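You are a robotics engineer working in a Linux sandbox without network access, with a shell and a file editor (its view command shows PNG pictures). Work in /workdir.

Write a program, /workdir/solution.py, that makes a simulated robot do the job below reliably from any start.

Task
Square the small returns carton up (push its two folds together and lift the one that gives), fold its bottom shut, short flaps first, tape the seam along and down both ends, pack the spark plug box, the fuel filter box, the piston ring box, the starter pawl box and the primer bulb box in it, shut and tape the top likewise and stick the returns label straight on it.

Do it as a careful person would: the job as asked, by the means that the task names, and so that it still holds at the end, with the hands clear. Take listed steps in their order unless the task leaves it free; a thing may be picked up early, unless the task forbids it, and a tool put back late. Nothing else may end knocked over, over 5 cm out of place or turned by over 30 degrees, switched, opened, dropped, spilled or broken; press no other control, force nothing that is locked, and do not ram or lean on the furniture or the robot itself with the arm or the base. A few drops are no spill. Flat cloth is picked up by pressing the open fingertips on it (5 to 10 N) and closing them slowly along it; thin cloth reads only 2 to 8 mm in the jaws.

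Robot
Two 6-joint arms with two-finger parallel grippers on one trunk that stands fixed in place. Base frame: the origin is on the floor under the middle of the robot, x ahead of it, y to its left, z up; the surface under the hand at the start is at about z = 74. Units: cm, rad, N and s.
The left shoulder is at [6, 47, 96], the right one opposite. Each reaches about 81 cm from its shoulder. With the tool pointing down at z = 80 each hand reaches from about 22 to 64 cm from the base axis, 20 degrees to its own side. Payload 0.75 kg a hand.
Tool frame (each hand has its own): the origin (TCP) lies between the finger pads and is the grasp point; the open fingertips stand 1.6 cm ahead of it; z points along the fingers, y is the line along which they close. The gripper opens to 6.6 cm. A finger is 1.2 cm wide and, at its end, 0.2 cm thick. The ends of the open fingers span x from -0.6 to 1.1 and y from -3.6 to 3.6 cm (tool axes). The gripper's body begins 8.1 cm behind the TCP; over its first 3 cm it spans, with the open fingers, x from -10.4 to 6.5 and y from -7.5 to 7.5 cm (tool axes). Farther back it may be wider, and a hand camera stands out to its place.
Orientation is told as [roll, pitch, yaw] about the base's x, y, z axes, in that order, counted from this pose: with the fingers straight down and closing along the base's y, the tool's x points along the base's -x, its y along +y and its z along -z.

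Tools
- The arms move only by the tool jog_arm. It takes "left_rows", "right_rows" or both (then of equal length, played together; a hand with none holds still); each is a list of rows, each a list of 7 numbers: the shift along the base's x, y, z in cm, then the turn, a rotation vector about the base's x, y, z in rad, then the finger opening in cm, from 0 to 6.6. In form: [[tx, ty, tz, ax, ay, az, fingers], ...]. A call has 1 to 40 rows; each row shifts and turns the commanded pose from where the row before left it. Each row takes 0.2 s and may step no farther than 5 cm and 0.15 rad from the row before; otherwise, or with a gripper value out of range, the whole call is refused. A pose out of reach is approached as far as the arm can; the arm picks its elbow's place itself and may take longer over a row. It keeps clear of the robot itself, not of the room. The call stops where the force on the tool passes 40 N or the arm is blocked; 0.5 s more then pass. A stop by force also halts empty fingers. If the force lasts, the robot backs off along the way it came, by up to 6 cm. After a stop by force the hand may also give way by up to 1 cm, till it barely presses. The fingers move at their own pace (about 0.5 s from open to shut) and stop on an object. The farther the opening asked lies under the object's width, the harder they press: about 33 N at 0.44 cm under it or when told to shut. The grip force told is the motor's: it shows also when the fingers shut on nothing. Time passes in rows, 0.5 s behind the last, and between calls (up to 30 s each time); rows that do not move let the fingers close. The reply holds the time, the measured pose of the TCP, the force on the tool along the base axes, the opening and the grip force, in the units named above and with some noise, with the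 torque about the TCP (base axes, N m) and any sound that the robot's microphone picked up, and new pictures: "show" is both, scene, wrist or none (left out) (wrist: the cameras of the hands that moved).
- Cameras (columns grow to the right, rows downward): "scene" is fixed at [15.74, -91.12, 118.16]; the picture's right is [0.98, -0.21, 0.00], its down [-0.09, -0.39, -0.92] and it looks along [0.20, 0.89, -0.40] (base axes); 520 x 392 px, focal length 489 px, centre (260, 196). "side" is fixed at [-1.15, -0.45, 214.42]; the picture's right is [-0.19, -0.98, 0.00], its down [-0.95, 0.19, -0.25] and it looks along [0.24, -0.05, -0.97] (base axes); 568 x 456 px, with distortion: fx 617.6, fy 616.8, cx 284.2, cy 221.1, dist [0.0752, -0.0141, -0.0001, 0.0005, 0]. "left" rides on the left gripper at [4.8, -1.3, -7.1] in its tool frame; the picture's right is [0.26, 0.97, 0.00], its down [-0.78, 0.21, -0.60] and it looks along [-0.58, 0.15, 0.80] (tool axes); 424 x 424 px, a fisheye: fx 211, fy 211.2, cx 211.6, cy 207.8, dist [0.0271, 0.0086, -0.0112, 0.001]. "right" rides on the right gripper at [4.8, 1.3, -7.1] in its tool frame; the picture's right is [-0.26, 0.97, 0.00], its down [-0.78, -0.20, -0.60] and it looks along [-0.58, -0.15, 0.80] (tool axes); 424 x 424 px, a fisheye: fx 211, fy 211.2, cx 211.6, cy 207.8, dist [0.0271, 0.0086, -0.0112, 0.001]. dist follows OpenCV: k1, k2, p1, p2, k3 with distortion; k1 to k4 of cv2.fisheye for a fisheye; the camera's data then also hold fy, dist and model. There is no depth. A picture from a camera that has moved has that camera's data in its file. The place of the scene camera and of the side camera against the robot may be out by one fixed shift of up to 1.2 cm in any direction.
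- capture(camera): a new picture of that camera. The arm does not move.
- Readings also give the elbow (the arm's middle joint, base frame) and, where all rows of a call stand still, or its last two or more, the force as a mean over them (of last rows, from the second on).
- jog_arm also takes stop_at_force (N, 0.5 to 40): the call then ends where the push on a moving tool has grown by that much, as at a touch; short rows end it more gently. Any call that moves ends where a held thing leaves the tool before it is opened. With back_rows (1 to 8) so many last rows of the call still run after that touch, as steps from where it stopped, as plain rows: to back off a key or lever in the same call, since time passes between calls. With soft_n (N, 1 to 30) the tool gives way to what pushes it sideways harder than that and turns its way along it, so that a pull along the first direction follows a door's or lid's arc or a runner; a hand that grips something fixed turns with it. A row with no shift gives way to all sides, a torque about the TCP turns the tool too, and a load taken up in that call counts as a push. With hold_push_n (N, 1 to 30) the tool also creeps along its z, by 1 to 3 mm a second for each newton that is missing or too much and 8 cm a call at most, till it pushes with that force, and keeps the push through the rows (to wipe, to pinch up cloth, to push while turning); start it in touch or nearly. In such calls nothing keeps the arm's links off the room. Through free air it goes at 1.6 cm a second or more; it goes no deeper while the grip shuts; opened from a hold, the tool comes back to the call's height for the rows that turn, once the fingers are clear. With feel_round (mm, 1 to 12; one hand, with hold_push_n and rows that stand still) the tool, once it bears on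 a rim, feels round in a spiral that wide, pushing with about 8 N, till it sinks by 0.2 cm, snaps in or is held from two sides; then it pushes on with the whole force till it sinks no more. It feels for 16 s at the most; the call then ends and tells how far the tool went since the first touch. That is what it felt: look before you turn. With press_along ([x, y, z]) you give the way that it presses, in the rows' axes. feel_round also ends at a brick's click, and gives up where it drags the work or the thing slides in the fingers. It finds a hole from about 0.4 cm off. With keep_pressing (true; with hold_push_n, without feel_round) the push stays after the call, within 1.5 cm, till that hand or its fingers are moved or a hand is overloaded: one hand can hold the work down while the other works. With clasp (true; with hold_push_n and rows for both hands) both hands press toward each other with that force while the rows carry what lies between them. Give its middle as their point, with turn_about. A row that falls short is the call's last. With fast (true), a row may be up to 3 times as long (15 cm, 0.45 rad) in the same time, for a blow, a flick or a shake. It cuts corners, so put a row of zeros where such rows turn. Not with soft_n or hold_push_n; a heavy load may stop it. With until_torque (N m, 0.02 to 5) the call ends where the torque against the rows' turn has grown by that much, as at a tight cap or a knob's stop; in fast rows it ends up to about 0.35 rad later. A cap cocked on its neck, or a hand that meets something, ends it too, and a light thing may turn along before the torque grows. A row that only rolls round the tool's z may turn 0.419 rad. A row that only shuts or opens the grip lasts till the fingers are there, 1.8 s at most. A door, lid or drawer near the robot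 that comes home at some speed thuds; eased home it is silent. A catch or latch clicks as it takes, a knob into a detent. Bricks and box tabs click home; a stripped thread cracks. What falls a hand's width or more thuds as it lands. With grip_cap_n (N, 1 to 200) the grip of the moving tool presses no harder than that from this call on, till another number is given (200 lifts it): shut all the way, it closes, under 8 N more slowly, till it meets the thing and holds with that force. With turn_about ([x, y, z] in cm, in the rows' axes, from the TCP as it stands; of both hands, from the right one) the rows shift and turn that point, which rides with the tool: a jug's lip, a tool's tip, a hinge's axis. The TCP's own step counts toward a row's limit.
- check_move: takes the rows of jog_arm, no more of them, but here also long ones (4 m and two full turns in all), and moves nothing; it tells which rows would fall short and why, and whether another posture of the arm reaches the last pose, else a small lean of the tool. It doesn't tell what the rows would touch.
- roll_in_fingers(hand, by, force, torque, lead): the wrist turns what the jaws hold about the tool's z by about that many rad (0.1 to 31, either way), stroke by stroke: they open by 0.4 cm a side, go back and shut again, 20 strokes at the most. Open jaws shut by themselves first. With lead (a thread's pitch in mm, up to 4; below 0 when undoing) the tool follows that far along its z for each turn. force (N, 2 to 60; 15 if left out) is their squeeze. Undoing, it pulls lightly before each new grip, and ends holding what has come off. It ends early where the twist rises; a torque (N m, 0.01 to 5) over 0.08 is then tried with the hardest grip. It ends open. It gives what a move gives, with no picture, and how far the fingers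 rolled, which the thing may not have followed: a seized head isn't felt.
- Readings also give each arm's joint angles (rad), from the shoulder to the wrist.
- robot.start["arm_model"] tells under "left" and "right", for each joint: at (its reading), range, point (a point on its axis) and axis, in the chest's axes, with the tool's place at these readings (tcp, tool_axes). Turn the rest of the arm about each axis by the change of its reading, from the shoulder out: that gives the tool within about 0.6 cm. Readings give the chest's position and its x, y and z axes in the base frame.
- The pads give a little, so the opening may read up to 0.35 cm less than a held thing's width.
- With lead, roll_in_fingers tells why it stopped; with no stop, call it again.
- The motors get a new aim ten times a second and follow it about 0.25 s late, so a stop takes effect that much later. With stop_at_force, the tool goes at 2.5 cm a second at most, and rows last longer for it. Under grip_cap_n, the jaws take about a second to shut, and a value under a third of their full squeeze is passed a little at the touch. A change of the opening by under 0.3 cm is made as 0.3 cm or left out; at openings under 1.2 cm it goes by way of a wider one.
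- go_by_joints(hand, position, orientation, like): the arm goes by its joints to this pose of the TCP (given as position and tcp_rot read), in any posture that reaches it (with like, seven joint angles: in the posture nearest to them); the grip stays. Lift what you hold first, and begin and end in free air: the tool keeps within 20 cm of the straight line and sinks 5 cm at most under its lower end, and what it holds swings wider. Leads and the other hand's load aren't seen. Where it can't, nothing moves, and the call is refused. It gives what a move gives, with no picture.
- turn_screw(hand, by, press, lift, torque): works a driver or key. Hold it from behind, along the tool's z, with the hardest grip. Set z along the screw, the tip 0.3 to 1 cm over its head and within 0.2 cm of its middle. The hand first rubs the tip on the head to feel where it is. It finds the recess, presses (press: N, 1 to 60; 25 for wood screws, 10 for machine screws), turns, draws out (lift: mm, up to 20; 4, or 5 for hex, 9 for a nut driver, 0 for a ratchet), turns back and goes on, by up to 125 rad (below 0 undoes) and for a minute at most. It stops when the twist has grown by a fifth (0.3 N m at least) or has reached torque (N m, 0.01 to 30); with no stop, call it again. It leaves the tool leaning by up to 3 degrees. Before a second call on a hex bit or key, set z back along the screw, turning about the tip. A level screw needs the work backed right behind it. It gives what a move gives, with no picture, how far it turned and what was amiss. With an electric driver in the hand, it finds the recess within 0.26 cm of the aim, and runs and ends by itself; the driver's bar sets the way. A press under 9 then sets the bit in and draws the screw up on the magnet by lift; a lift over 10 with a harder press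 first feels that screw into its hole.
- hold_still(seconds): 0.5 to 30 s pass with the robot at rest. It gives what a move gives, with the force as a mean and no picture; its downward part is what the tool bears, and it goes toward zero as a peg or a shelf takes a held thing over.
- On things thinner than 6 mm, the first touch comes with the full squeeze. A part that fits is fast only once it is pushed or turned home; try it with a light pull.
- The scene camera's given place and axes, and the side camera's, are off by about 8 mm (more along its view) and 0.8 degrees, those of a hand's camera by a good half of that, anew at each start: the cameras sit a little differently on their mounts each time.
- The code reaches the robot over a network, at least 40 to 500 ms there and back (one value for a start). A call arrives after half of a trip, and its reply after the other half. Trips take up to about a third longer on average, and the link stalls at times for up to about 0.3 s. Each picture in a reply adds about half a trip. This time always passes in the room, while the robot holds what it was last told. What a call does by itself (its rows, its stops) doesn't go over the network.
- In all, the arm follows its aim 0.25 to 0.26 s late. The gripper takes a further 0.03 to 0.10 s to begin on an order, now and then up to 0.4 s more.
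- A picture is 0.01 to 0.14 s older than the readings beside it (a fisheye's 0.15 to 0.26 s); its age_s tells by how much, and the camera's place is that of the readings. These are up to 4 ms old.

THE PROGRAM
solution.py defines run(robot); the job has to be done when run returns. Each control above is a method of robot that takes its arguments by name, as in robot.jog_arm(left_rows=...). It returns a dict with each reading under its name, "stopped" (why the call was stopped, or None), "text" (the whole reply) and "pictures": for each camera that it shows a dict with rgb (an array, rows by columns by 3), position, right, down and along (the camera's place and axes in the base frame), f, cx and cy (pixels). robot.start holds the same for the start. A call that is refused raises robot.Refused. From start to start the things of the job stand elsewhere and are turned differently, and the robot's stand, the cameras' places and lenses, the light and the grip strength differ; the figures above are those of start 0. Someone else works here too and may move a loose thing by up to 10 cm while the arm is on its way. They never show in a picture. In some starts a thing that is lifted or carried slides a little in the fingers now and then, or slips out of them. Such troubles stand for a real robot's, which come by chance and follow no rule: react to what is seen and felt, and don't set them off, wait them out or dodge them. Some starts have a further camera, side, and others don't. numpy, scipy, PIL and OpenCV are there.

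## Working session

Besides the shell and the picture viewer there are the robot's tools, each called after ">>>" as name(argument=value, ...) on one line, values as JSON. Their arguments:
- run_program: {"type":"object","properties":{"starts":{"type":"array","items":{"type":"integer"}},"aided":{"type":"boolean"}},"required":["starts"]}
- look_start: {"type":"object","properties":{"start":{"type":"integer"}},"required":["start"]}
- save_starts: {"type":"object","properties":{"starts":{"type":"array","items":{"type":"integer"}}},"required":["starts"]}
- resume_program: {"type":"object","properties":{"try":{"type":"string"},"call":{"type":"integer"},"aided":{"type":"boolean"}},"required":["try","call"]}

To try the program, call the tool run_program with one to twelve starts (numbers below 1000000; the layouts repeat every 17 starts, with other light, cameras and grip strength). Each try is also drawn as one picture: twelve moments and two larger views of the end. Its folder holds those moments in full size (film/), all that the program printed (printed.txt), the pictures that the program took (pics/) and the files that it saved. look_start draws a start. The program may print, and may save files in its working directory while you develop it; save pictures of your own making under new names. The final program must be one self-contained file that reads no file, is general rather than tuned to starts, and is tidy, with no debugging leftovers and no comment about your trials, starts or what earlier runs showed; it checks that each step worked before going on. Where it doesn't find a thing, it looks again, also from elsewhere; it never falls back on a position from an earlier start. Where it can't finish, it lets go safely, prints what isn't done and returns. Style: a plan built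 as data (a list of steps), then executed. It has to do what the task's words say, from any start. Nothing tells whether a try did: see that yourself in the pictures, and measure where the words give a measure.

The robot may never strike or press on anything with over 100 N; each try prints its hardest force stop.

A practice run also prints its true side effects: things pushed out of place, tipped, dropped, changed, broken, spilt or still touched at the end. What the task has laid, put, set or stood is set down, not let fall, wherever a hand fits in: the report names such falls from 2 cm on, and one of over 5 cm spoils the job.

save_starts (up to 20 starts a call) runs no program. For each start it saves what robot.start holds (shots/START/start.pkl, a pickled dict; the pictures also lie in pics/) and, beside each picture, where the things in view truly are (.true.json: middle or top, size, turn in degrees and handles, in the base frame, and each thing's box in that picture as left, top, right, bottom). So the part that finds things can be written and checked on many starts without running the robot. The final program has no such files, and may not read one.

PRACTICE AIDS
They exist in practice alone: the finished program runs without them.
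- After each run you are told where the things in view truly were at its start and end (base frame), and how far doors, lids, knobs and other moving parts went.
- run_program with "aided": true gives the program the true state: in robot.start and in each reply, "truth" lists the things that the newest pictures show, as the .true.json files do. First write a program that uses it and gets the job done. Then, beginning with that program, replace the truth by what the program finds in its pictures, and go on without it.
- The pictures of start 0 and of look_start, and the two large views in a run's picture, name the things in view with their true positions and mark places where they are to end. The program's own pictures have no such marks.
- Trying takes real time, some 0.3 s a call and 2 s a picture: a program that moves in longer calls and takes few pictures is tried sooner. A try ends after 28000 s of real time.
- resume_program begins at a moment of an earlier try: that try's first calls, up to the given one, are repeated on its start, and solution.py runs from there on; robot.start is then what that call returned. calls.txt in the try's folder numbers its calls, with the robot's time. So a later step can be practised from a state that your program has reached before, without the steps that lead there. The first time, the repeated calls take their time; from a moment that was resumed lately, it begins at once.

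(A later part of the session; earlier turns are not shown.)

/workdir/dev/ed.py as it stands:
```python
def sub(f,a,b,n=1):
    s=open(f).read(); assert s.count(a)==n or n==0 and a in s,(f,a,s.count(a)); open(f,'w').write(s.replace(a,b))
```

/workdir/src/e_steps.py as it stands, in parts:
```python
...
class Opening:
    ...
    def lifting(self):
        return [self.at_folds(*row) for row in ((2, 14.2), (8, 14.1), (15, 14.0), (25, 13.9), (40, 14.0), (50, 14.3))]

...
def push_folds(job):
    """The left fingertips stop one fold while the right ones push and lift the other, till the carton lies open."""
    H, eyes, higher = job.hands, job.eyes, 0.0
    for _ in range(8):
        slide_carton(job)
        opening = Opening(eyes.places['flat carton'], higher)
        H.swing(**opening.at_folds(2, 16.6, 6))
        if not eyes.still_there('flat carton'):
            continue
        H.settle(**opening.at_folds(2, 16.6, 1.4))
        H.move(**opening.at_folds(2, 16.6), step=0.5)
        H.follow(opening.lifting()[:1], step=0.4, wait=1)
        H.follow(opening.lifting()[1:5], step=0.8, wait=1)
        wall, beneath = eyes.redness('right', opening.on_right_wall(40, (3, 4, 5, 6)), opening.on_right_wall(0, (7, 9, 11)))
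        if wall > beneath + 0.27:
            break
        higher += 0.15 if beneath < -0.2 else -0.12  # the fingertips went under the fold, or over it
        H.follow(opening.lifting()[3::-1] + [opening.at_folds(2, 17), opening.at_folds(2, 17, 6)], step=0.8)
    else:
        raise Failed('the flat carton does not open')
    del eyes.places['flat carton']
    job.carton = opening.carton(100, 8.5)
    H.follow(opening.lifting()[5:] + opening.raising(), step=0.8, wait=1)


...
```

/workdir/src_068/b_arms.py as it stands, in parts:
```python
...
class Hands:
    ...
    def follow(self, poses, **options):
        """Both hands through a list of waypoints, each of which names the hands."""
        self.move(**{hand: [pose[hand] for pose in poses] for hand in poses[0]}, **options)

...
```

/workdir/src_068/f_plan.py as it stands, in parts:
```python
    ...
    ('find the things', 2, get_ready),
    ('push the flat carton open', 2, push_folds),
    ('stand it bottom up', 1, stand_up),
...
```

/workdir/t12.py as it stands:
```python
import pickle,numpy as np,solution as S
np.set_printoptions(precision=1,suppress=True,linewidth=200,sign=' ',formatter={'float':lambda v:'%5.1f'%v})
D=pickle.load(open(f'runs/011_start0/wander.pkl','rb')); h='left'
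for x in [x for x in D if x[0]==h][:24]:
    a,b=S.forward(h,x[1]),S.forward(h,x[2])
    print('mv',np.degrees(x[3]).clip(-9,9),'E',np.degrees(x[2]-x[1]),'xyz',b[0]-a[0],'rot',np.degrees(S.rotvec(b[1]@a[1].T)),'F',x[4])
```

```bash
cd /workdir && sed -e 's/if not r\[1\].endswith(.OK.): print(r\[1\])/print(r[1])/' dev/t12.py > /tmp/t12b.py && python /tmp/t12b.py | tail -39 | cut -c1-100; grep -n "MAT =" src/*.py; grep -n "BOARD =\|BOARD,.*=" src/*.py | head -3
```

```text
070:69 #0 fold-edge -1.3 z74.6 lag-0.7 Fy-11 Fz +5 lFy +5  OK
061:1 #0 fold-edge -1.3 z74.6 lag-0.7 Fy-11 Fz +4 lFy +8  OK
066:1 #0 fold-edge -1.1 z74.7 lag-0.7 Fy-11 Fz +6 lFy +8  OK
062:1 #0 fold-edge -1.0 z74.7 lag-0.7 Fy-12 Fz +6 lFy +7  OK
063:48 #0 fold-edge -1.0 z74.8 lag-0.4 Fy -7 Fz +3 lFy +4  OK
070:65 #0 fold-edge -0.9 z74.5 lag-0.6 Fy -6 Fz +2 lFy +5  OK
063:47 #0 fold-edge -0.2 z74.6 lag-0.8 Fy -8 Fz +3 lFy +6  OK
063:39 #0 fold-edge -0.1 z74.7 lag-0.5 Fy -6 Fz +3 lFy +3  OK
070:64 #0 fold-edge -0.1 z74.6 lag-0.8 Fy-14 Fz+11 lFy +3  OVER
066:4 #0 fold-edge +0.2 z74.7 lag-0.7 Fy-10 Fz +5 lFy +5  OK
063:38 #0 fold-edge +0.3 z74.6 lag-1.3 Fy-26 Fz+18 lFy +2  OK
062:26 #0 fold-edge +0.3 z74.7 lag-0.7 Fy -8 Fz +3 lFy +6  OK
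070:63 #0 fold-edge +0.3 z74.8 lag-0.4 Fy -6 Fz +3 lFy +4  OK
063:46 #0 fold-edge +0.4 z74.6 lag-0.5 Fy -6 Fz +5 lFy +4  OK
066:6 #0 fold-edge +0.6 z74.6 lag-0.5 Fy -6 Fz +4 lFy +5  OK
063:40 #0 fold-edge +0.6 z74.7 lag-0.5 Fy -8 Fz +4 lFy +4  OK
066:5 #0 fold-edge +0.7 z74.6 lag-0.6 Fy -6 Fz +3 lFy +4  OK
070:64 #1 fold-edge +0.8 z74.7 lag-1.3 Fy-20 Fz+14 lFy +3  OVER
063:50 #0 fold-edge +0.9 z74.6 lag-0.5 Fy -7 Fz +2 lFy +5  OK
070:76 #0 fold-edge +0.9 z74.8 lag-0.6 Fy -8 Fz +4 lFy +4  OK
063:42 #0 fold-edge +1.0 z74.6 lag-0.5 Fy -8 Fz +4 lFy +5  OK
070:74 #0 fold-edge +1.0 z74.6 lag-0.5 Fy -9 Fz +4 lFy +7  OK
063:49 #0 fold-edge +1.0 z74.6 lag-1.2 Fy-26 Fz+22 lFy +5  OVER
070:66 #0 fold-edge +1.1 z74.7 lag-0.7 Fy-11 Fz +4 lFy +9  OK
070:67 #0 fold-edge +1.1 z74.6 lag-0.5 Fy-10 Fz +6 lFy +5  OK
070:64 #2 fold-edge +1.2 z74.7 lag-0.5 Fy -6 Fz +3 lFy +5  OK
063:49 #1 fold-edge +1.4 z74.6 lag-0.4 Fy -9 Fz +4 lFy +8  OK
070:51 #0 fold-edge +1.5 z74.7 lag-0.4 Fy -9 Fz +4 lFy +5  OK
063:34 #0 fold-edge +1.7 z74.7 lag-0.5 Fy -8 Fz +4 lFy +6  OK
061:11 #0 fold-edge +1.8 z74.7 lag-0.5 Fy -7 Fz +5 lFy +5  OK
063:36 #0 fold-edge +2.1 z74.7 lag-0.7 Fy -7 Fz +5 lFy +4  OK
066:2 #0 fold-edge +2.1 z74.7 lag-0.6 Fy -8 Fz +6 lFy +6  OK
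070:62 #0 fold-edge +2.1 z74.7 lag-0.6 Fy -7 Fz +2 lFy +4  OK
062:20 #0 fold-edge +2.1 z74.7 lag-0.5 Fy -8 Fz +4 lFy +4  OK
066:3 #0 fold-edge +2.1 z74.7 lag-0.5 Fy-12 Fz +6 lFy +7  OK
070:71 #0 fold-edge +2.2 z74.6 lag-0.5 Fy -8 Fz +6 lFy +5  OK
063:44 #0 fold-edge +2.3 z74.8 lag-0.6 Fy -7 Fz +9 lFy +7  OK
070:53 #0 fold-edge +2.3 z74.7 lag-0.6 Fy -6 Fz +2 lFy +3  OK
061:7 #0 fold-edge +2.7 z74.7 lag-0.7 Fy-11 Fz +5 lFy +6  OK
src/a_geometry.py:15:TABLE, MAT = 74.0, 74.2
src/c_carton.py:3:LONG, SHORT, BOARD = 22.0, 15.0, 0.35  # inside measures and the board's thickness
```

```bash
cd /workdir && sed -n '1,/== open/p' runs/070_start64/log.txt | grep -n "redness\|Trying\|stop" | cut -c1-200; sed -n '1,/== open/p' runs/070_start64/log.txt | grep -B9 -m2 "redness" | cut -c1-220
```

```text
71:   redness [np.float32(0.21677995), np.float32(0.2173605)]
89:   redness [np.float32(0.21691251), np.float32(0.21422148)]
106:#76 t132 jog l[45.9 19.3 74.5] e[ 0.2 -0.   0.2] r0 F[-3  2  8] o6.61 r[ 47.2 -19.6  74.5] e[ 0.  -1.7  0. ] r2 F[-6 -4  8] o6.46 stopped in row 7 (right hand): the force on the tool passed its li
107:  * #76 stopped in row 7 (right hand): the force on the tool passed  
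110:   RAISED #78 ('stopped in row 7 (right hand): the force on the tool passed its limit at 40 N (the readings are from after the stop); the commanded pose is now the measured one',) play:431 < move:
129:   redness [np.float32(0.07843459), np.float32(-0.45251274)]
#46 view right
   refit support 0.42
   THING flat carton [46.2 -1.   2.6] -> [46.1 -1.2  2.9] error [-0.1 -0.3  0.1]
#47 t87 jog l[45.2 18.7 75.7] e[-0.1  0.1  0. ] r0 F[-1  0  2] o6.61 r[ 47.1 -21.   76.3] e[0.  0.  0.2] r0 F[-4 -2  2] o6.61  
#48 t88 jog r[ 47.2 -21.   76.2] e[0.1 0.  0. ] r0 F[0 0 2] o6.61  
#49 t89 jog l[45.3 18.6 74.5] e[0.  0.1 0.2] r0 F[-6  4  6] o6.57 r[ 47.1 -21.   74.8] e[ 0.1 -0.  -0. ] r0 F[-4 -1  3] o6.61  
#50 t91 jog l[45.4 18.6 74.5] e[0.1 0.  0.2] r0 F[-5  3  3] o6.61 r[ 47.3 -19.4  74.6] e[ 0.3 -0.8 -0.1] r1 F[-16 -14  11] o6.42  
#51 t94 jog l[45.4 18.6 74.6] e[0.1 0.  0.2] r0 F[ 3 -1  4] o6.61 r[ 46.9 -15.1  82.7] e[ 0.1  0.1 -0.1] r0 F[ 2  2 -2] o6.61  
#52 view right
   redness [np.float32(0.21677995), np.float32(0.2173605)]
--
#58 view left
#59 view right
   refit support 0.40
   THING flat carton [46.2 -0.6  2.7] -> [46.1 -0.3  2.4] error [-0.2  0.1  0.1]
#60 t107 jog l[45.3 19.1 75.7] e[ 0.   0.1 -0. ] r0 F[1 0 1] o6.61 r[ 47.  -20.6  76. ] e[-0.1 -0.  -0. ] r0 F[-5 -1  3] o6.61  
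#61 t108 jog l[45.3 19.  74.5] e[ 0.  -0.   0.2] r0 F[-5  4  8] o6.61 r[ 47.1 -20.5  74.7] e[-0. -0.  0.] r1 F[-4 -2  2] o6.61  
#62 t111 jog l[45.4 19.  74.5] e[ 0.1 -0.   0.2] r0 F[-6  3  9] o6.61 r[ 47.1 -19.4  74.7] e[ 0.  -1.3  0.1] r2 F[-18 -20  14] o6.38  
#63 t114 jog l[45.5 19.  74.6] e[0.2 0.  0.2] r0 F[-2  2  8] o6.57 r[ 46.8 -14.7  82.9] e[-0.1  0.1  0. ] r0 F[ 3  1 -2] o6.61  
#64 view right
   redness [np.float32(0.21691251), np.float32(0.21422148)]
```

```bash
cd /workdir && cat dev/ed.py && python - <<'E'
import sys; sys.path.insert(0,'dev')
from ed import sub
sub('src/e_steps.py',"""        H.follow(opening.lifting()[:1], step=0.4, wait=1)
""","""        H.follow(opening.lifting()[:1], step=0.4, wait=1)
        snagged = H['right'].force[2] > 10
""")
sub('src/e_steps.py',"""        higher += 0.15 if beneath < -0.2 else -0.12  # the fingertips went under the fold, or over it
""","""        higher += 0.15 if snagged or beneath < -0.2 else -0.12  # the fingertips caught on the mat or went under the fold, or else over it
""")
sub('src/f_plan.py',"('push the flat carton open', 2,","('push the flat carton open', 3,")
E
./mk.sh none 0 0 && sh dry.sh 1 3 | cut -c1-900
```

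```text
def sub(f,a,b,n=1):
    s=open(f).read(); assert s.count(a)==n or n==0 and a in s,(f,a,s.count(a)); open(f,'w').write(s.replace(a,b))
1: open[tape 1.0; spark0.6; prime1.0] stand[spark0.6] tape1[ok|.........; ok|ok; lim1.3] over[prime1.3] spark[label1.1] fuel[grasp 1.2 189 24 -8 ] primer[grasp 1.2 0 18 0 ] tape2[ok|.........; ok|ok; lim1.3] END label3 #447 t1147
3: open[label1.5; prime1.1] square[lim1.4; plat0.3] tape1[ok|.........; ok|ok; lim1.3] over[prime1.2] spark[grasp 1.2 0 24 -8 ] starter[grasp 1.2 180 24 8 ; plat1.2] tape2[ok|.........; ok|ok; lim1.3] END label3 #451 t1147
```

>>> run_program(starts=[62,64,66,69,74,76,77,78,80,82,85,87], aided=true)

```text
start 62: the program ran to its end; ended at 1543 s after 726 calls; force stops 0; side effects: none; picture: runs/071_start62/film.png
truly, at the start (base frame, cm): spark plug box middle [37.8, 33.6, 75.3], turned 152.0 degrees; small returns carton inside top [37.6, 4.0, 82.0], turned -70.0 degrees; fuel filter box middle [48.3, 31.3, 75.7], turned 54.0 degrees; piston ring box middle [34.4, -22.8, 75.1], turned 41.0 degrees; starter pawl box middle [36.2, -46.4, 75.2], turned -115.0 degrees; primer bulb box middle [46.8, -27.2, 75.6], turned -101.0 degrees; returns label middle [58.9, 33.6, 81.5], turned -72.0 degrees; small returns carton back bottom flap middle [38.6, -11.6, 75.3], turned to 0.0 degrees (shut 90.0, open 0.0); small returns carton right bottom flap middle [40.1, -14.8, 74.6], turned to -0.0 degrees (shut 90.0, open 0.0); small returns carton back wall middle [46.9, -8.6, 75.3], turned to 178.0 degrees (shut 90.0, open 0.0); small returns carton right wall middle [48.1, -11.9, 74.6], turned to 2.0 degrees (shut 90.0, open 0.0); small returns carton back top flap middle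 [55.3, -5.6, 75.3], turned to 0.0 degrees (shut 90.0, open 0.0); small returns carton front bottom flap middle [33.5, 2.5, 74.4], turned to 0.0 degrees (shut 90.0, open 0.0); small returns carton left bottom flap middle [32.6, 5.9, 75.0], turned to 0.0 degrees (shut 90.0, open 0.0); small returns carton right top flap middle [56.1, -9.0, 74.6], turned to -0.0 degrees (shut 90.0, open 0.0); small returns carton left wall middle [40.6, 8.8, 75.0], turned to 2.0 degrees (shut 90.0, open 0.0)
truly, at the end (base frame, cm): small returns carton middle [48.9, 7.7, 79.4], turned -56.0 degrees; spark plug box middle [45.7, 3.5, 75.8], turned 29.0 degrees; small returns carton inside top [42.5, 3.4, 75.0], turned -56.0 degrees; fuel filter box middle [43.6, 7.6, 76.5], turned 36.0 degrees; piston ring box middle [36.0, 5.8, 75.9], turned 124.0 degrees; starter pawl box middle [43.3, -3.8, 76.1], turned -145.0 degrees; primer bulb box middle [38.6, 0.8, 76.1], turned 124.0 degrees; returns label middle [39.8, 1.7, 84.7], turned -146.0 degrees; small returns carton left top flap middle [38.7, 9.3, 83.9], turned to 92.5 degrees (shut 90.0, open 0.0); small returns carton back top flap middle [39.7, 0.7, 84.5], turned to 90.3 degrees (shut 90.0, open 0.0); small returns carton left wall middle [36.4, 12.4, 79.4], turned to 87.5 degrees (shut 90.0, open 0.0); small returns carton right top flap middle [46.7, -3.1, 84.1], turned to 90.0 degrees (shut 90.0, open 0.0); small returns carton front top flap middle [45.7, 5.5, 84.5], turned to 90.3 degrees (shut 90.0, open 0.0); small returns carton back wall middle [36.5, -1.4, 79.4], turned to 92.5 degrees (shut 90.0, open 0.0); small returns carton right wall middle [48.9, -6.2, 79.4], turned to 87.5 degrees (shut 90.0, open 0.0); small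 returns carton left bottom flap middle [38.7, 9.3, 74.7], turned to 89.7 degrees (shut 90.0, open 0.0)
truly, parts that move: small returns carton back bottom flap turns from 90 (shut) to 0 (open) degrees: 0 at the start, -1.5 to 90.4 on the way, 90 at the end; small returns carton right bottom flap turns from 90 (shut) to 0 (open) degrees: -0 at the start, -0 to 153.2 on the way, 89.7 at the end; small returns carton back wall turns from 90 (shut) to 0 (open) degrees: 178 at the start, 45.2 to 178 on the way, 92.5 at the end; small returns carton right wall turns from 90 (shut) to 0 (open) degrees: 2 at the start, 2 to 134.8 on the way, 87.5 at the end; small returns carton back top flap turns from 90 (shut) to 0 (open) degrees: 0 at the start, -54.4 to 90.4 on the way, 90.3 at the end; small returns carton front bottom flap turns from 90 (shut) to 0 (open) degrees: 0 at the start, -1.4 to 90.4 on the way, 90 at the end; small returns carton left bottom flap turns from 90 (shut) to 0 (open) degrees: 0 at the start, 0 to 153.7 on the way, 89.7 at the end; small returns carton right top flap turns from 90 (shut) to 0 (open) degrees: -0 at the start, -0 to 146.6 on the way, 90 at the end
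ready[mat [47.  1.]] stand[a73] square[a98] short1[/84/91; /94/93] long1[/51/49] tape1[ok|###......; ok|ok] spread[/-25/-23] short2[/53/1; /53/54; /90/93] long2[/50/51] tape2[ok|####....#; ok|ok] END label3 #726 t1543

start 64: the program ran to its end; ended at 1454 s after 747 calls; force stops 0; side effects: none; picture: runs/071_start64/film.png
truly, at the start (base frame, cm): small returns carton middle [44.2, 4.6, 74.4], turned -74.0 degrees; spark plug box middle [33.6, 31.4, 75.3], turned 58.0 degrees; small returns carton inside top [39.9, 3.4, 82.0], turned -74.0 degrees; fuel filter box middle [47.8, 33.1, 75.7], turned 40.0 degrees; piston ring box middle [34.9, -24.6, 75.0], turned 81.0 degrees; starter pawl box middle [35.5, -43.7, 75.2], turned -138.0 degrees; primer bulb box middle [37.3, -32.5, 75.6], turned 146.0 degrees; returns label middle [61.8, 31.7, 81.5], turned -59.0 degrees; small returns carton left wall middle [43.3, 8.0, 75.0], turned to 2.0 degrees (shut 90.0, open 0.0); small returns carton left bottom flap middle [35.1, 5.7, 75.0], turned to 0.0 degrees (shut 90.0, open 0.0); small returns carton left top flap middle [51.4, 10.3, 75.0], turned to 0.0 degrees (shut 90.0, open 0.0); small returns carton back bottom flap middle [39.7, -12.2, 75.3], turned to 0.0 degrees (shut 90.0, open 0.0); small returns carton front bottom flap middle [35.7, 2.2, 74.4], turned to 0.0 degrees (shut 90.0, open 0.0); small returns carton front top flap middle [52.8, 7.0, 74.4], turned to 0.0 degrees (shut 90.0, open 0.0); small returns carton back wall middle [48.3, -9.8, 75.3], turned to 178.0 degrees (shut 90.0, open 0.0); label feeder middle [64.1, 33.0, 77.7], turned -59.0 degrees
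truly, at the end (base frame, cm): small returns carton middle [48.9, 7.5, 79.4], turned -56.0 degrees; spark plug box middle [45.5, 3.2, 75.8], turned -145.0 degrees; small returns carton inside top [42.5, 3.2, 75.0], turned -56.0 degrees; fuel filter box middle [43.5, 7.3, 76.5], turned 36.0 degrees; piston ring box middle [35.7, 5.6, 75.9], turned -54.0 degrees; starter pawl box middle [43.1, -4.3, 76.1], turned -145.0 degrees; primer bulb box middle [38.2, 0.2, 76.1], turned -56.0 degrees; returns label middle [40.1, 1.3, 84.7], turned -147.0 degrees; small returns carton left top flap middle [38.6, 9.1, 84.1], turned to 90.0 degrees (shut 90.0, open 0.0); small returns carton back top flap middle [39.6, 0.5, 84.5], turned to 90.3 degrees (shut 90.0, open 0.0); small returns carton left wall middle [36.4, 12.2, 79.4], turned to 87.7 degrees (shut 90.0, open 0.0); small returns carton right top flap middle [46.7, -3.2, 84.1], turned to 90.1 degrees (shut 90.0, open 0.0); small returns carton front top flap middle [45.7, 5.3, 84.5], turned to 90.2 degrees (shut 90.0, open 0.0); small returns carton back wall middle [36.5, -1.6, 79.4], turned to 92.3 degrees (shut 90.0, open 0.0); small returns carton right wall middle [49.0, -6.3, 79.4], turned to 87.7 degrees (shut 90.0, open 0.0); small returns carton left bottom flap middle [38.6, 9.1, 74.7], turned to 89.7 degrees (shut 90.0, open 0.0)
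truly, parts that move: small returns carton left wall turns from 90 (shut) to 0 (open) degrees: 2 at the start, 2 to 134.6 on the way, 87.7 at the end; small returns carton left bottom flap turns from 90 (shut) to 0 (open) degrees: 0 at the start, 0 to 149.9 on the way, 89.7 at the end; small returns carton left top flap turns from 90 (shut) to 0 (open) degrees: 0 at the start, 0 to 148.2 on the way, 90 at the end; small returns carton back bottom flap turns from 90 (shut) to 0 (open) degrees: 0 at the start, -1.5 to 90.4 on the way, 90 at the end; small returns carton front bottom flap turns from 90 (shut) to 0 (open) degrees: 0 at the start, -1.4 to 90.4 on the way, 90 at the end; small returns carton front top flap turns from 90 (shut) to 0 (open) degrees: 0 at the start, -47.5 to 90.4 on the way, 90.2 at the end; small returns carton back wall turns from 90 (shut) to 0 (open) degrees: 178 at the start, 45.4 to 178 on the way, 92.3 at the end; small returns carton back top flap turns from 90 (shut) to 0 (open) degrees: 0 at the start, -55.7 to 90.4 on the way, 90.3 at the end
ready[mat [47.  1.]] open[THING MISSEEN flat carton [-0.2 -0.3 -0.7]; THING MISSEEN flat carton [0.3 0.3 0.1]] stand[a73] square[a98] short1[/85/92; /91/93] long1[/53/50] tape1[GUN MISSEEN [-0.1  0.5 -0.3] s0.41; ok|###......; ok|ok] spread[/-26/-21] short2[/59/1; /59/57; /90/90] long2[/53/52] tape2[ok|####....#; ok|ok] END label3 #747 t1454

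start 66: the program ran to its end; ended at 1621 s after 856 calls; force stops 0; side effects: none; picture: runs/071_start66/film.png
truly, at the start (base frame, cm): small returns carton middle [39.5, 6.8, 74.4], turned -87.0 degrees; spark plug box middle [35.6, 29.5, 75.3], turned -11.0 degrees; small returns carton inside top [35.0, 6.6, 82.0], turned -87.0 degrees; fuel filter box middle [27.2, 41.0, 75.7], turned -29.0 degrees; piston ring box middle [25.7, -23.2, 75.0], turned 99.0 degrees; starter pawl box middle [23.0, -44.9, 75.2], turned -164.0 degrees; primer bulb box middle [23.2, -36.0, 75.6], turned 152.0 degrees; returns label middle [51.1, 33.6, 81.5], turned -88.0 degrees; small returns carton back bottom flap middle [31.3, -8.6, 75.3], turned to 0.0 degrees (shut 90.0, open 0.0); small returns carton back wall middle [40.2, -8.2, 75.3], turned to 178.0 degrees (shut 90.0, open 0.0); label feeder middle [53.7, 33.7, 77.7], turned -88.0 degrees; small returns carton back top flap middle [49.0, -7.8, 75.3], turned to 0.0 degrees (shut 90.0, open 0.0); small returns carton front bottom flap middle [30.6, 6.4, 74.4], turned to 0.0 degrees (shut 90.0, open 0.0); small returns carton left bottom flap middle [30.8, 9.9, 75.0], turned to 0.0 degrees (shut 90.0, open 0.0); small returns carton left wall middle [39.3, 10.3, 75.0], turned to 2.0 degrees (shut 90.0, open 0.0); small returns carton front top flap middle [48.3, 7.2, 74.4], turned to 0.0 degrees (shut 90.0, open 0.0)
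truly, at the end (base frame, cm): small returns carton middle [42.4, 7.1, 79.4], turned -55.0 degrees; spark plug box middle [39.1, 2.6, 75.8], turned -145.0 degrees; fuel filter box middle [37.1, 6.8, 76.5], turned -141.0 degrees; piston ring box middle [29.0, 5.0, 75.9], turned 126.0 degrees; starter pawl box middle [36.5, -4.7, 76.1], turned -144.0 degrees; primer bulb box middle [32.1, -0.4, 76.1], turned -146.0 degrees; returns label middle [33.2, 1.1, 84.7], turned -146.0 degrees; small returns carton left top flap middle [32.2, 8.7, 84.0], turned to 91.5 degrees (shut 90.0, open 0.0); small returns carton back top flap middle [33.2, 0.0, 84.5], turned to 90.3 degrees (shut 90.0, open 0.0); small returns carton right top flap middle [40.3, -3.6, 84.1], turned to 91.0 degrees (shut 90.0, open 0.0); small returns carton left wall middle [29.9, 11.7, 79.4], turned to 87.5 degrees (shut 90.0, open 0.0); small returns carton back wall middle [30.1, -2.1, 79.4], turned to 92.5 degrees (shut 90.0, open 0.0); small returns carton front top flap middle [39.2, 5.0, 84.5], turned to 90.3 degrees (shut 90.0, open 0.0); small returns carton right wall middle [42.6, -6.7, 79.4], turned to 87.5 degrees (shut 90.0, open 0.0); small returns carton left bottom flap middle [32.2, 8.7, 74.7], turned to 89.7 degrees (shut 90.0, open 0.0); small returns carton back bottom flap middle [33.2, 0.0, 74.4], turned to 90.0 degrees (shut 90.0, open 0.0)
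truly, parts that move: small returns carton back bottom flap turns from 90 (shut) to 0 (open) degrees: 0 at the start, -1.5 to 90.3 on the way, 90 at the end; small returns carton back wall turns from 90 (shut) to 0 (open) degrees: 178 at the start, 45 to 178 on the way, 92.5 at the end; small returns carton back top flap turns from 90 (shut) to 0 (open) degrees: 0 at the start, -53.9 to 90.4 on the way, 90.3 at the end; small returns carton front bottom flap turns from 90 (shut) to 0 (open) degrees: 0 at the start, -1.4 to 90.3 on the way, 90 at the end; small returns carton left bottom flap turns from 90 (shut) to 0 (open) degrees: 0 at the start, 0 to 146.7 on the way, 89.7 at the end; small returns carton left wall turns from 90 (shut) to 0 (open) degrees: 2 at the start, 2 to 135 on the way, 87.5 at the end; small returns carton front top flap turns from 90 (shut) to 0 (open) degrees: 0 at the start, -52.5 to 90.4 on the way, 90.3 at the end; small returns carton left top flap turns from 90 (shut) to 0 (open) degrees: 0 at the start, 0 to 151.2 on the way, 91.5 at the end
Trying to pack the spark plug box: stopped in row 5 (left hand): the held thing left the tool; the commanded pose is now the measured one.
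Trying to pack the primer bulb box: the primer bulb box does not lie still.
ready[mat [37.  1.]] stand[a73] square[a99] short1[/89/89] long1[/45/51] tape1[ok|###......; ok|ok] spread[/-25/-22] spark[#338 stopped in row 5 (left hand): the held thing left the tool;  ] fuel[THING MISSEEN fuel filter box [ -0.8   2.5 -89.9]; moved fuel f [  7.2   2.4 -88.2]; moved fuel f [ 0.7 -2.4 89.9]] primer[moved primer [-0.   0.3  0.9]; moved primer [0.  0.2 1.5]; moved primer [0.  0.2 1.7]; moved primer [-0.   0.2  1. ]; moved primer [0.  0.2 1.2]; moved primer [ 0.1  0.2 -0.3]; moved primer [   0.     0.1 -177.8]; moved primer [ -0.1   0.2 180.4]] short2[/55/1; /55/51; /93/93] long2[/51/52] tape2[gun slid [-0.2  0.3  1.6]; ok|####....#; moved tape g [ 5.6  0.6 -1.4]; ok|ok] END label3 #856 t1621

start 69: the program ran to its end; ended at 1585 s after 719 calls; force stops 0; side effects: none; picture: runs/071_start69/film.png
truly, at the start (base frame, cm): small returns carton middle [41.2, 9.0, 74.4], turned -101.0 degrees; spark plug box middle [42.3, 30.4, 75.4], turned -99.0 degrees; small returns carton inside top [36.8, 9.9, 82.0], turned -101.0 degrees; fuel filter box middle [34.2, 49.3, 75.7], turned 3.0 degrees; piston ring box middle [31.2, -24.3, 75.0], turned 103.0 degrees; starter pawl box middle [35.1, -42.4, 75.2], turned -14.0 degrees; primer bulb box middle [41.1, -24.6, 75.6], turned -73.0 degrees; returns label middle [53.2, 40.4, 81.5], turned -114.0 degrees; small returns carton left bottom flap middle [33.5, 14.2, 75.0], turned to 0.0 degrees (shut 90.0, open 0.0); small returns carton left wall middle [41.9, 12.5, 75.0], turned to 2.0 degrees (shut 90.0, open 0.0); small returns carton front bottom flap middle [32.5, 10.8, 74.4], turned to 0.0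 degrees (shut 90.0, open 0.0); small returns carton back bottom flap middle [29.5, -3.9, 75.3], turned to 0.0 degrees (shut 90.0, open 0.0); small returns carton left top flap middle [50.2, 10.8, 75.0], turned to 0.0 degrees (shut 90.0, open 0.0); small returns carton back wall middle [38.2, -5.7, 75.3], turned to 178.0 degrees (shut 90.0, open 0.0); small returns carton front top flap middle [49.9, 7.3, 74.4], turned to 0.0 degrees (shut 90.0, open 0.0); label feeder middle [55.5, 39.3, 77.7], turned -114.0 degrees
truly, at the end (base frame, cm): small returns carton middle [45.9, 7.2, 79.4], turned -57.0 degrees; spark plug box middle [42.7, 2.8, 75.8], turned 34.0 degrees; small returns carton inside top [39.5, 3.0, 75.0], turned -57.0 degrees; piston ring box middle [33.2, 5.2, 75.9], turned 123.0 degrees; starter pawl box middle [40.0, -4.3, 76.1], turned 33.0 degrees; primer bulb box middle [35.5, 0.1, 76.1], turned -147.0 degrees; returns label middle [36.6, 0.8, 84.7], turned -146.0 degrees; small returns carton left top flap middle [35.7, 8.9, 84.0], turned to 91.9 degrees (shut 90.0, open 0.0); small returns carton back top flap middle [36.6, 0.3, 84.5], turned to 90.3 degrees (shut 90.0, open 0.0); small returns carton left wall middle [33.5, 12.0, 79.4], turned to 87.4 degrees (shut 90.0, open 0.0); small returns carton right top flap middle [43.6, -3.6, 84.0], turned to 91.6 degrees (shut 90.0, open 0.0); small returns carton back wall middle [33.4, -1.8, 79.4], turned to 92.6 degrees (shut 90.0, open 0.0); small returns carton front top flap middle [42.7, 5.1, 84.5], turned to 90.3 degrees (shut 90.0, open 0.0); small returns carton right wall middle [45.8, -6.7, 79.4], turned to 87.4 degrees (shut 90.0, open 0.0); small returns carton left bottom flap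 middle [35.7, 8.9, 74.7], turned to 89.7 degrees (shut 90.0, open 0.0); small returns carton back bottom flap middle [36.6, 0.3, 74.4], turned to 90.0 degrees (shut 90.0, open 0.0)
truly, parts that move: small returns carton left bottom flap turns from 90 (shut) to 0 (open) degrees: 0 at the start, 0 to 149.3 on the way, 89.7 at the end; small returns carton left wall turns from 90 (shut) to 0 (open) degrees: 2 at the start, 2 to 134.9 on the way, 87.4 at the end; small returns carton front bottom flap turns from 90 (shut) to 0 (open) degrees: 0 at the start, -1.4 to 90.4 on the way, 90 at the end; small returns carton back bottom flap turns from 90 (shut) to 0 (open) degrees: 0 at the start, -1.4 to 90.4 on the way, 90 at the end; small returns carton left top flap turns from 90 (shut) to 0 (open) degrees: 0 at the start, 0 to 152 on the way, 91.9 at the end; small returns carton back wall turns from 90 (shut) to 0 (open) degrees: 178 at the start, 45.1 to 178 on the way, 92.6 at the end; small returns carton front top flap turns from 90 (shut) to 0 (open) degrees: 0 at the start, -50.9 to 90.4 on the way, 90.3 at the end; small returns carton back top flap turns from 90 (shut) to 0 (open) degrees: 0 at the start, -54.2 to 90.4 on the way, 90.3 at the end
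ready[mat [42.  6.]] stand[a74] square[a99] short1[/88/92; /91/93] long1[/53/50] tape1[ok|###......; ok|ok] spread[/-25/-23] short2[/57/1; /56/56; MISSEEN [0. 0.] yaw-0 ang-0 flap-4 s0.52; /92/92] long2[/53/50] tape2[ok|###......; ok|ok] END label3 #719 t1585

start 74: the program ran to its end; ended at 1454 s after 695 calls; force stops 0; side effects: none; picture: runs/071_start74/film.png
truly, at the start (base frame, cm): spark plug box middle [31.7, 45.7, 75.3], turned 146.0 degrees; small returns carton inside top [41.1, 11.5, 82.0], turned -75.0 degrees; fuel filter box middle [40.7, 32.1, 75.7], turned -123.0 degrees; piston ring box middle [31.5, -22.4, 75.0], turned -79.0 degrees; starter pawl box middle [30.8, -31.2, 75.2], turned -94.0 degrees; primer bulb box middle [37.8, -39.0, 75.6], turned 86.0 degrees; returns label middle [52.6, 39.0, 81.5], turned -121.0 degrees; small returns carton left bottom flap middle [36.3, 13.8, 75.0], turned to 0.0 degrees (shut 90.0, open 0.0); small returns carton left wall middle [44.5, 16.0, 75.0], turned to 2.0 degrees (shut 90.0, open 0.0); small returns carton front bottom flap middle [36.8, 10.4, 74.4], turned to 0.0 degrees (shut 90.0, open 0.0); small returns carton left top flap middle [52.8, 18.1, 75.0], turned to 0.0 degrees (shut 90.0, open 0.0); small returns carton back bottom flap middle [40.6, -4.2, 75.3], turned to 0.0 degrees (shut 90.0, open 0.0); small returns carton front top flap middle [54.0, 14.8, 74.4], turned to 0.0 degrees (shut 90.0, open 0.0); label feeder middle [54.8, 37.7, 77.7], turned -121.0 degrees; small returns carton back wall middle [49.2, -1.9, 75.3], turned to 178.0 degrees (shut 90.0, open 0.0); small returns carton back top flap middle [57.8, 0.3, 75.3], turned to 0.0 degrees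 (shut 90.0, open 0.0)
truly, at the end (base frame, cm): small returns carton middle [45.7, 7.4, 79.4], turned -58.0 degrees; spark plug box middle [42.6, 3.1, 75.8], turned 32.0 degrees; small returns carton inside top [39.2, 3.3, 75.0], turned -58.0 degrees; fuel filter box middle [40.2, 7.4, 76.5], turned -146.0 degrees; piston ring box middle [32.7, 5.7, 75.9], turned 32.0 degrees; starter pawl box middle [39.1, -4.1, 76.1], turned -146.0 degrees; primer bulb box middle [35.1, 0.3, 76.1], turned 32.0 degrees; returns label middle [36.9, 1.5, 84.7], turned -147.0 degrees; small returns carton left top flap middle [35.6, 9.4, 83.9], turned to 92.9 degrees (shut 90.0, open 0.0); small returns carton back top flap middle [36.3, 0.8, 84.5], turned to 90.3 degrees (shut 90.0, open 0.0); small returns carton left wall middle [33.4, 12.6, 79.4], turned to 87.6 degrees (shut 90.0, open 0.0); small returns carton right top flap middle [43.2, -3.2, 84.1], turned to 90.7 degrees (shut 90.0, open 0.0); small returns carton front top flap middle [42.5, 5.4, 84.5], turned to 90.3 degrees (shut 90.0, open 0.0); small returns carton back wall middle [33.0, -1.3, 79.4], turned to 92.4 degrees (shut 90.0, open 0.0); small returns carton right wall middle [45.3, -6.4, 79.4], turned to 87.6 degrees (shut 90.0, open 0.0); small returns carton left bottom flap middle [35.6, 9.4, 74.7], turned to 89.7 degrees (shut 90.0, open 0.0)
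truly, parts that move: small returns carton left bottom flap turns from 90 (shut) to 0 (open) degrees: 0 at the start, 0 to 153.5 on the way, 89.7 at the end; small returns carton left wall turns from 90 (shut) to 0 (open) degrees: 2 at the start, 2 to 134.7 on the way, 87.6 at the end; small returns carton front bottom flap turns from 90 (shut) to 0 (open) degrees: 0 at the start, -1.4 to 90.4 on the way, 90 at the end; small returns carton left top flap turns from 90 (shut) to 0 (open) degrees: 0 at the start, 0 to 153.5 on the way, 92.9 at the end; small returns carton back bottom flap turns from 90 (shut) to 0 (open) degrees: 0 at the start, -1.5 to 90.4 on the way, 90 at the end; small returns carton front top flap turns from 90 (shut) to 0 (open) degrees: 0 at the start, -49.9 to 90.4 on the way, 90.3 at the end; small returns carton back wall turns from 90 (shut) to 0 (open) degrees: 178 at the start, 45.3 to 178 on the way, 92.4 at the end; small returns carton back top flap turns from 90 (shut) to 0 (open) degrees: 0 at the start, -53.7 to 90.4 on the way, 90.3 at the end
ready[mat [42.  6.]] open[THING MISSEEN flat carton [ 0.3 -0.3 -0. ]] stand[a74] square[a99] short1[/87/90; /93/93] long1[/53/50] tape1[ok|###......; ok|ok] spread[/-25/-23] short2[/55/2; /55/56; MISSEEN [0.1 0. ] yaw0 ang0 flap-4 s0.50; /91/93] long2[/52/51] tape2[ok|####....#; ok|ok] END label3 #695 t1454

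start 76: the program ran to its end; ended at 1224 s after 551 calls; force stops 0; side effects: rt gun on the floor; picture: runs/071_start76/film.png
truly, at the start (base frame, cm): spark plug box middle [28.6, 40.2, 75.3], turned -65.0 degrees; small returns carton inside top [37.6, 10.7, 82.0], turned -78.0 degrees; fuel filter box middle [43.2, 37.0, 75.7], turned -46.0 degrees; piston ring box middle [30.2, -23.0, 75.0], turned -11.0 degrees; starter pawl box middle [29.1, -30.6, 75.2], turned 13.0 degrees; primer bulb box middle [31.9, -41.1, 75.6], turned -17.0 degrees; returns label middle [58.3, 35.8, 81.5], turned -69.0 degrees; small returns carton back bottom flap middle [36.4, -4.9, 75.3], turned to 0.0 degrees (shut 90.0, open 0.0); small returns carton left wall middle [41.3, 15.0, 75.0], turned to 2.0 degrees (shut 90.0, open 0.0); small returns carton right bottom flap middle [37.5, -8.3, 74.6], turned to -0.0 degrees (shut 90.0, open 0.0); small returns carton left bottom flap middle [33.0, 13.3, 75.0], turned to 0.0 degrees (shut 90.0, open 0.0); small returns carton back wall middle [45.1, -3.1, 75.3], turned to 178.0 degrees (shut 90.0, open 0.0); small returns carton right wall middle [45.9, -6.5, 74.6], turned to 2.0 degrees (shut 90.0, open 0.0); small returns carton front bottom flap middle [33.3, 9.7, 74.4], turned to 0.0 degrees (shut 90.0, open 0.0); small returns carton left top flap middle [49.6, 16.8, 75.0], turned to 0.0 degrees (shut 90.0, open 0.0); small returns carton front top flap middle [50.7, 13.4, 74.4], turned to 0.0 degrees (shut 90.0, open 0.0)
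truly, at the end (base frame, cm): small returns carton middle [32.4, -1.5, 86.8], turned -57.0 degrees; spark plug box middle [28.6, 40.2, 75.3], turned -65.0 degrees; small returns carton inside top [38.9, 2.6, 91.3], turned -57.0 degrees; fuel filter box middle [43.2, 37.0, 75.7], turned -46.0 degrees; piston ring box middle [30.2, -23.0, 75.0], turned -11.0 degrees; starter pawl box middle [29.1, -30.6, 75.2], turned 13.0 degrees; primer bulb box middle [31.9, -41.1, 75.6], turned -17.0 degrees; returns label middle [58.3, 35.8, 81.5], turned -69.0 degrees; small returns carton left bottom flap middle [34.9, 8.5, 91.3], turned to 93.2 degrees (shut 90.0, open 0.0); small returns carton front bottom flap middle [35.0, 0.1, 94.2], turned to 53.3 degrees (shut 90.0, open 0.0); small returns carton left wall middle [33.0, 11.8, 86.8], turned to 87.4 degrees (shut 90.0, open 0.0); small returns carton right bottom flap middle [43.1, -3.8, 91.4], turned to 92.5 degrees (shut 90.0, open 0.0); small returns carton back bottom flap middle [43.1, 4.6, 94.2], turned to 53.2 degrees (shut 90.0, open 0.0); small returns carton right wall middle [45.1, -7.1, 86.8], turned to 87.4 degrees (shut 90.0, open 0.0); small returns carton left top flap middle [33.0, 11.8, 78.4], turned to -0.0 degrees (shut 90.0, open 0.0); small returns carton back wall middle [45.7, 6.2, 86.8], turned to 92.6 degrees (shut 90.0, open 0.0)
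truly, parts that move: small returns carton back bottom flap turns from 90 (shut) to 0 (open) degrees: 0 at the start, -1.5 to 90.4 on the way, 53.2 at the end; small returns carton left wall turns from 90 (shut) to 0 (open) degrees: 2 at the start, 2 to 134.5 on the way, 87.4 at the end; small returns carton right bottom flap turns from 90 (shut) to 0 (open) degrees: -0 at the start, -0 to 152.8 on the way, 92.5 at the end; small returns carton left bottom flap turns from 90 (shut) to 0 (open) degrees: 0 at the start, 0 to 153.8 on the way, 93.2 at the end; small returns carton back wall turns from 90 (shut) to 0 (open) degrees: 178 at the start, 45.5 to 178 on the way, 92.6 at the end; small returns carton right wall turns from 90 (shut) to 0 (open) degrees: 2 at the start, 2 to 134.5 on the way, 87.4 at the end; small returns carton front bottom flap turns from 90 (shut) to 0 (open) degrees: 0 at the start, -1.4 to 90.4 on the way, 53.3 at the end; small returns carton left top flap turns from 90 (shut) to 0 (open) degrees: 0 at the start, 0 to 0 on the way, -0 at the end
Trying to tape the bottom seam: stopped in row 4 (right hand): the held thing left the tool; the commanded pose is now the measured one.
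Trying to bring the tape gun back: the jaws do not shut on the fallen gun.
Trying to bring the tape gun back: the jaws do not shut on the fallen gun.
Trying to bring the tape gun back: the fallen gun is not to be seen.
Trying to tape the bottom seam: the tape gun is not at its place.
Trying to bring the tape gun back: the fallen gun is not to be seen.
Trying to bring the tape gun back: the fallen gun is not to be seen.
Trying to bring the tape gun back: the fallen gun is not to be seen.
Trying to tape the bottom seam: the tape gun is not at its place.
Trying to bring the tape gun back: the fallen gun is not to be seen.
Trying to bring the tape gun back: the fallen gun is not to be seen.
Trying to bring the tape gun back: the fallen gun is not to be seen.
Trying to tape the bottom seam: the tape gun is not at its place.
Trying to bring the tape gun back: the fallen gun is not to be seen.
Trying to bring the tape gun back: the fallen gun is not to be seen.
Trying to bring the tape gun back: the fallen gun is not to be seen.
Trying to tape the bottom seam: the tape gun is not at its place.
ready[mat [42.  6.]] stand[a73] square[a99] short1[/87/89; /93/93] long1[/49/51] 
GAVE UP tape1 #549: #151 stopped in row 4 (right hand): the held thing left the tool; ; 66,-48,145,77,6,-179; 63,-52,-178,77,3,178; 63,-52,-179,77,3,178; moved fallen [ 0.1  0.2 -1.7  0.1  0.7  4.2]; 63,-52,-179,77,3,178; 63,-52,-179,77,3,178; moved fallen [ 0.  -0.1  0.3 -0.1 -0.7 -0.1]; unseen; 63,-52,-179,77,3,178; moved fallen [ 0.  -0.1  0.7 -0.  -0.7 -0.4]; unseen; unseen; unseen; unseen; unseen; unseen; unseen; unseen; unseen; unseen; unseen END tape1 #551 t1224

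start 77: the program ran to its end; ended at 1620 s after 731 calls; force stops 0; side effects: none; picture: runs/071_start77/film.png
truly, at the start (base frame, cm): spark plug box middle [37.6, 31.2, 75.3], turned 34.0 degrees; small returns carton inside top [44.0, 5.8, 82.0], turned -102.0 degrees; fuel filter box middle [46.5, 29.9, 75.7], turned -96.0 degrees; piston ring box middle [31.6, -23.7, 75.0], turned -168.0 degrees; starter pawl box middle [37.1, -32.1, 75.2], turned -93.0 degrees; primer bulb box middle [47.7, -24.9, 75.6], turned -89.0 degrees; returns label middle [60.0, 33.9, 81.5], turned -71.0 degrees; small returns carton back bottom flap middle [36.4, -7.9, 75.3], turned to 0.0 degrees (shut 90.0, open 0.0); small returns carton right bottom flap middle [36.0, -11.4, 74.6], turned to -0.0 degrees (shut 90.0, open 0.0); small returns carton back wall middle [45.1, -9.8, 75.3], turned to 178.0 degrees (shut 90.0, open 0.0); small returns carton right wall middle [44.3, -13.3, 74.6], turned to 2.0 degrees (shut 90.0, open 0.0); small returns carton left bottom flap middle [40.8, 10.1, 75.0], turned to 0.0 degrees (shut 90.0, open 0.0); small returns carton front bottom flap middle [39.6, 6.7, 74.4], turned to 0.0 degrees (shut 90.0, open 0.0); small returns carton back top flap middle [53.8, -11.7, 75.3], turned to 0.0 degrees (shut 90.0, open 0.0); small returns carton left wall middle [49.1, 8.3, 75.0], turned to 2.0 degrees (shut 90.0, open 0.0); small returns carton front top flap middle [57.0, 2.9, 74.4], turned to 0.0 degrees (shut 90.0, open 0.0)
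truly, at the end (base frame, cm): small returns carton middle [48.5, 7.6, 79.4], turned -59.0 degrees; fuel filter box middle [43.2, 7.6, 76.5], turned 33.0 degrees; piston ring box middle [35.8, 6.0, 75.9], turned 122.0 degrees; starter pawl box middle [41.7, -4.1, 76.1], turned -147.0 degrees; primer bulb box middle [37.7, 0.8, 76.1], turned 121.0 degrees; returns label middle [39.5, 1.8, 84.7], turned -148.0 degrees; small returns carton left top flap middle [38.4, 9.7, 84.0], turned to 91.2 degrees (shut 90.0, open 0.0); small returns carton back top flap middle [39.0, 1.1, 84.5], turned to 90.3 degrees (shut 90.0, open 0.0); small returns carton left wall middle [36.3, 12.9, 79.4], turned to 87.6 degrees (shut 90.0, open 0.0); small returns carton right top flap middle [45.9, -3.0, 84.1], turned to 90.6 degrees (shut 90.0, open 0.0); small returns carton front top flap middle [45.3, 5.6, 84.5], turned to 90.2 degrees (shut 90.0, open 0.0); small returns carton back wall middle [35.8, -0.9, 79.4], turned to 92.4 degrees (shut 90.0, open 0.0); small returns carton right wall middle [48.0, -6.2, 79.4], turned to 87.6 degrees (shut 90.0, open 0.0); small returns carton left bottom flap middle [38.4, 9.7, 74.7], turned to 89.7 degrees (shut 90.0, open 0.0); small returns carton back bottom flap middle [39.0, 1.1, 74.4], turned to 90.0 degrees (shut 90.0, open 0.0); small returns carton front bottom flap middle [45.3, 5.6, 74.4], turned to 90.0 degrees (shut 90.0, open 0.0)
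truly, parts that move: small returns carton back bottom flap turns from 90 (shut) to 0 (open) degrees: 0 at the start, -1.4 to 90.4 on the way, 90 at the end; small returns carton right bottom flap turns from 90 (shut) to 0 (open) degrees: -0 at the start, -0 to 153.2 on the way, 89.7 at the end; small returns carton back wall turns from 90 (shut) to 0 (open) degrees: 178 at the start, 45 to 178 on the way, 92.4 at the end; small returns carton right wall turns from 90 (shut) to 0 (open) degrees: 2 at the start, 2 to 135 on the way, 87.6 at the end; small returns carton left bottom flap turns from 90 (shut) to 0 (open) degrees: 0 at the start, 0 to 153.4 on the way, 89.7 at the end; small returns carton front bottom flap turns from 90 (shut) to 0 (open) degrees: 0 at the start, -1.4 to 90.5 on the way, 90 at the end; small returns carton back top flap turns from 90 (shut) to 0 (open) degrees: 0 at the start, -47.2 to 90.4 on the way, 90.3 at the end; small returns carton left wall turns from 90 (shut) to 0 (open) degrees: 2 at the start, 2 to 135 on the way, 87.6 at the end
ready[mat [47.  1.]] stand[a74] square[a99] short1[/86/91; /94/93] long1[/53/50] tape1[ok|####.....; ok|ok] spread[/-22/-22] short2[/55/1; /55/54; /91/92] long2[/53/50] tape2[gun slid [-0.1  0.1  1.4]; ok|####....#; ok|ok] END label3 #731 t1620

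start 78: the program ran to its end; ended at 1731 s after 746 calls; force stops 0; side effects: none; picture: runs/071_start78/film.png
truly, at the start (base frame, cm): small returns carton middle [46.3, 6.5, 74.4], turned -108.0 degrees; spark plug box middle [37.8, 34.9, 75.3], turned 106.0 degrees; small returns carton inside top [42.1, 8.0, 82.0], turned -108.0 degrees; fuel filter box middle [31.4, 31.0, 75.7], turned -97.0 degrees; piston ring box middle [34.5, -25.6, 75.0], turned -96.0 degrees; starter pawl box middle [45.4, -49.0, 75.2], turned -117.0 degrees; primer bulb box middle [51.5, -24.9, 75.6], turned -64.0 degrees; returns label middle [47.6, 37.8, 81.5], turned -115.0 degrees; label feeder middle [50.0, 36.7, 77.7], turned -115.0 degrees; small returns carton back bottom flap middle [33.2, -4.9, 75.3], turned to 0.0 degrees (shut 90.0, open 0.0); small returns carton right bottom flap middle [32.4, -8.3, 74.6], turned to -0.0 degrees (shut 90.0, open 0.0); small returns carton back wall middle [41.6, -7.7, 75.3], turned to 178.0 degrees (shut 90.0, open 0.0); small returns carton left bottom flap middle [39.4, 12.6, 75.0], turned to 0.0 degrees (shut 90.0, open 0.0); small returns carton left wall middle [47.4, 9.9, 75.0], turned to 2.0 degrees (shut 90.0, open 0.0); small returns carton back top flap middle [50.0, -10.5, 75.3], turned to 0.0 degrees (shut 90.0, open 0.0); small returns carton front bottom flap middle [37.9, 9.3, 74.4], turned to 0.0 degrees (shut 90.0, open 0.0)
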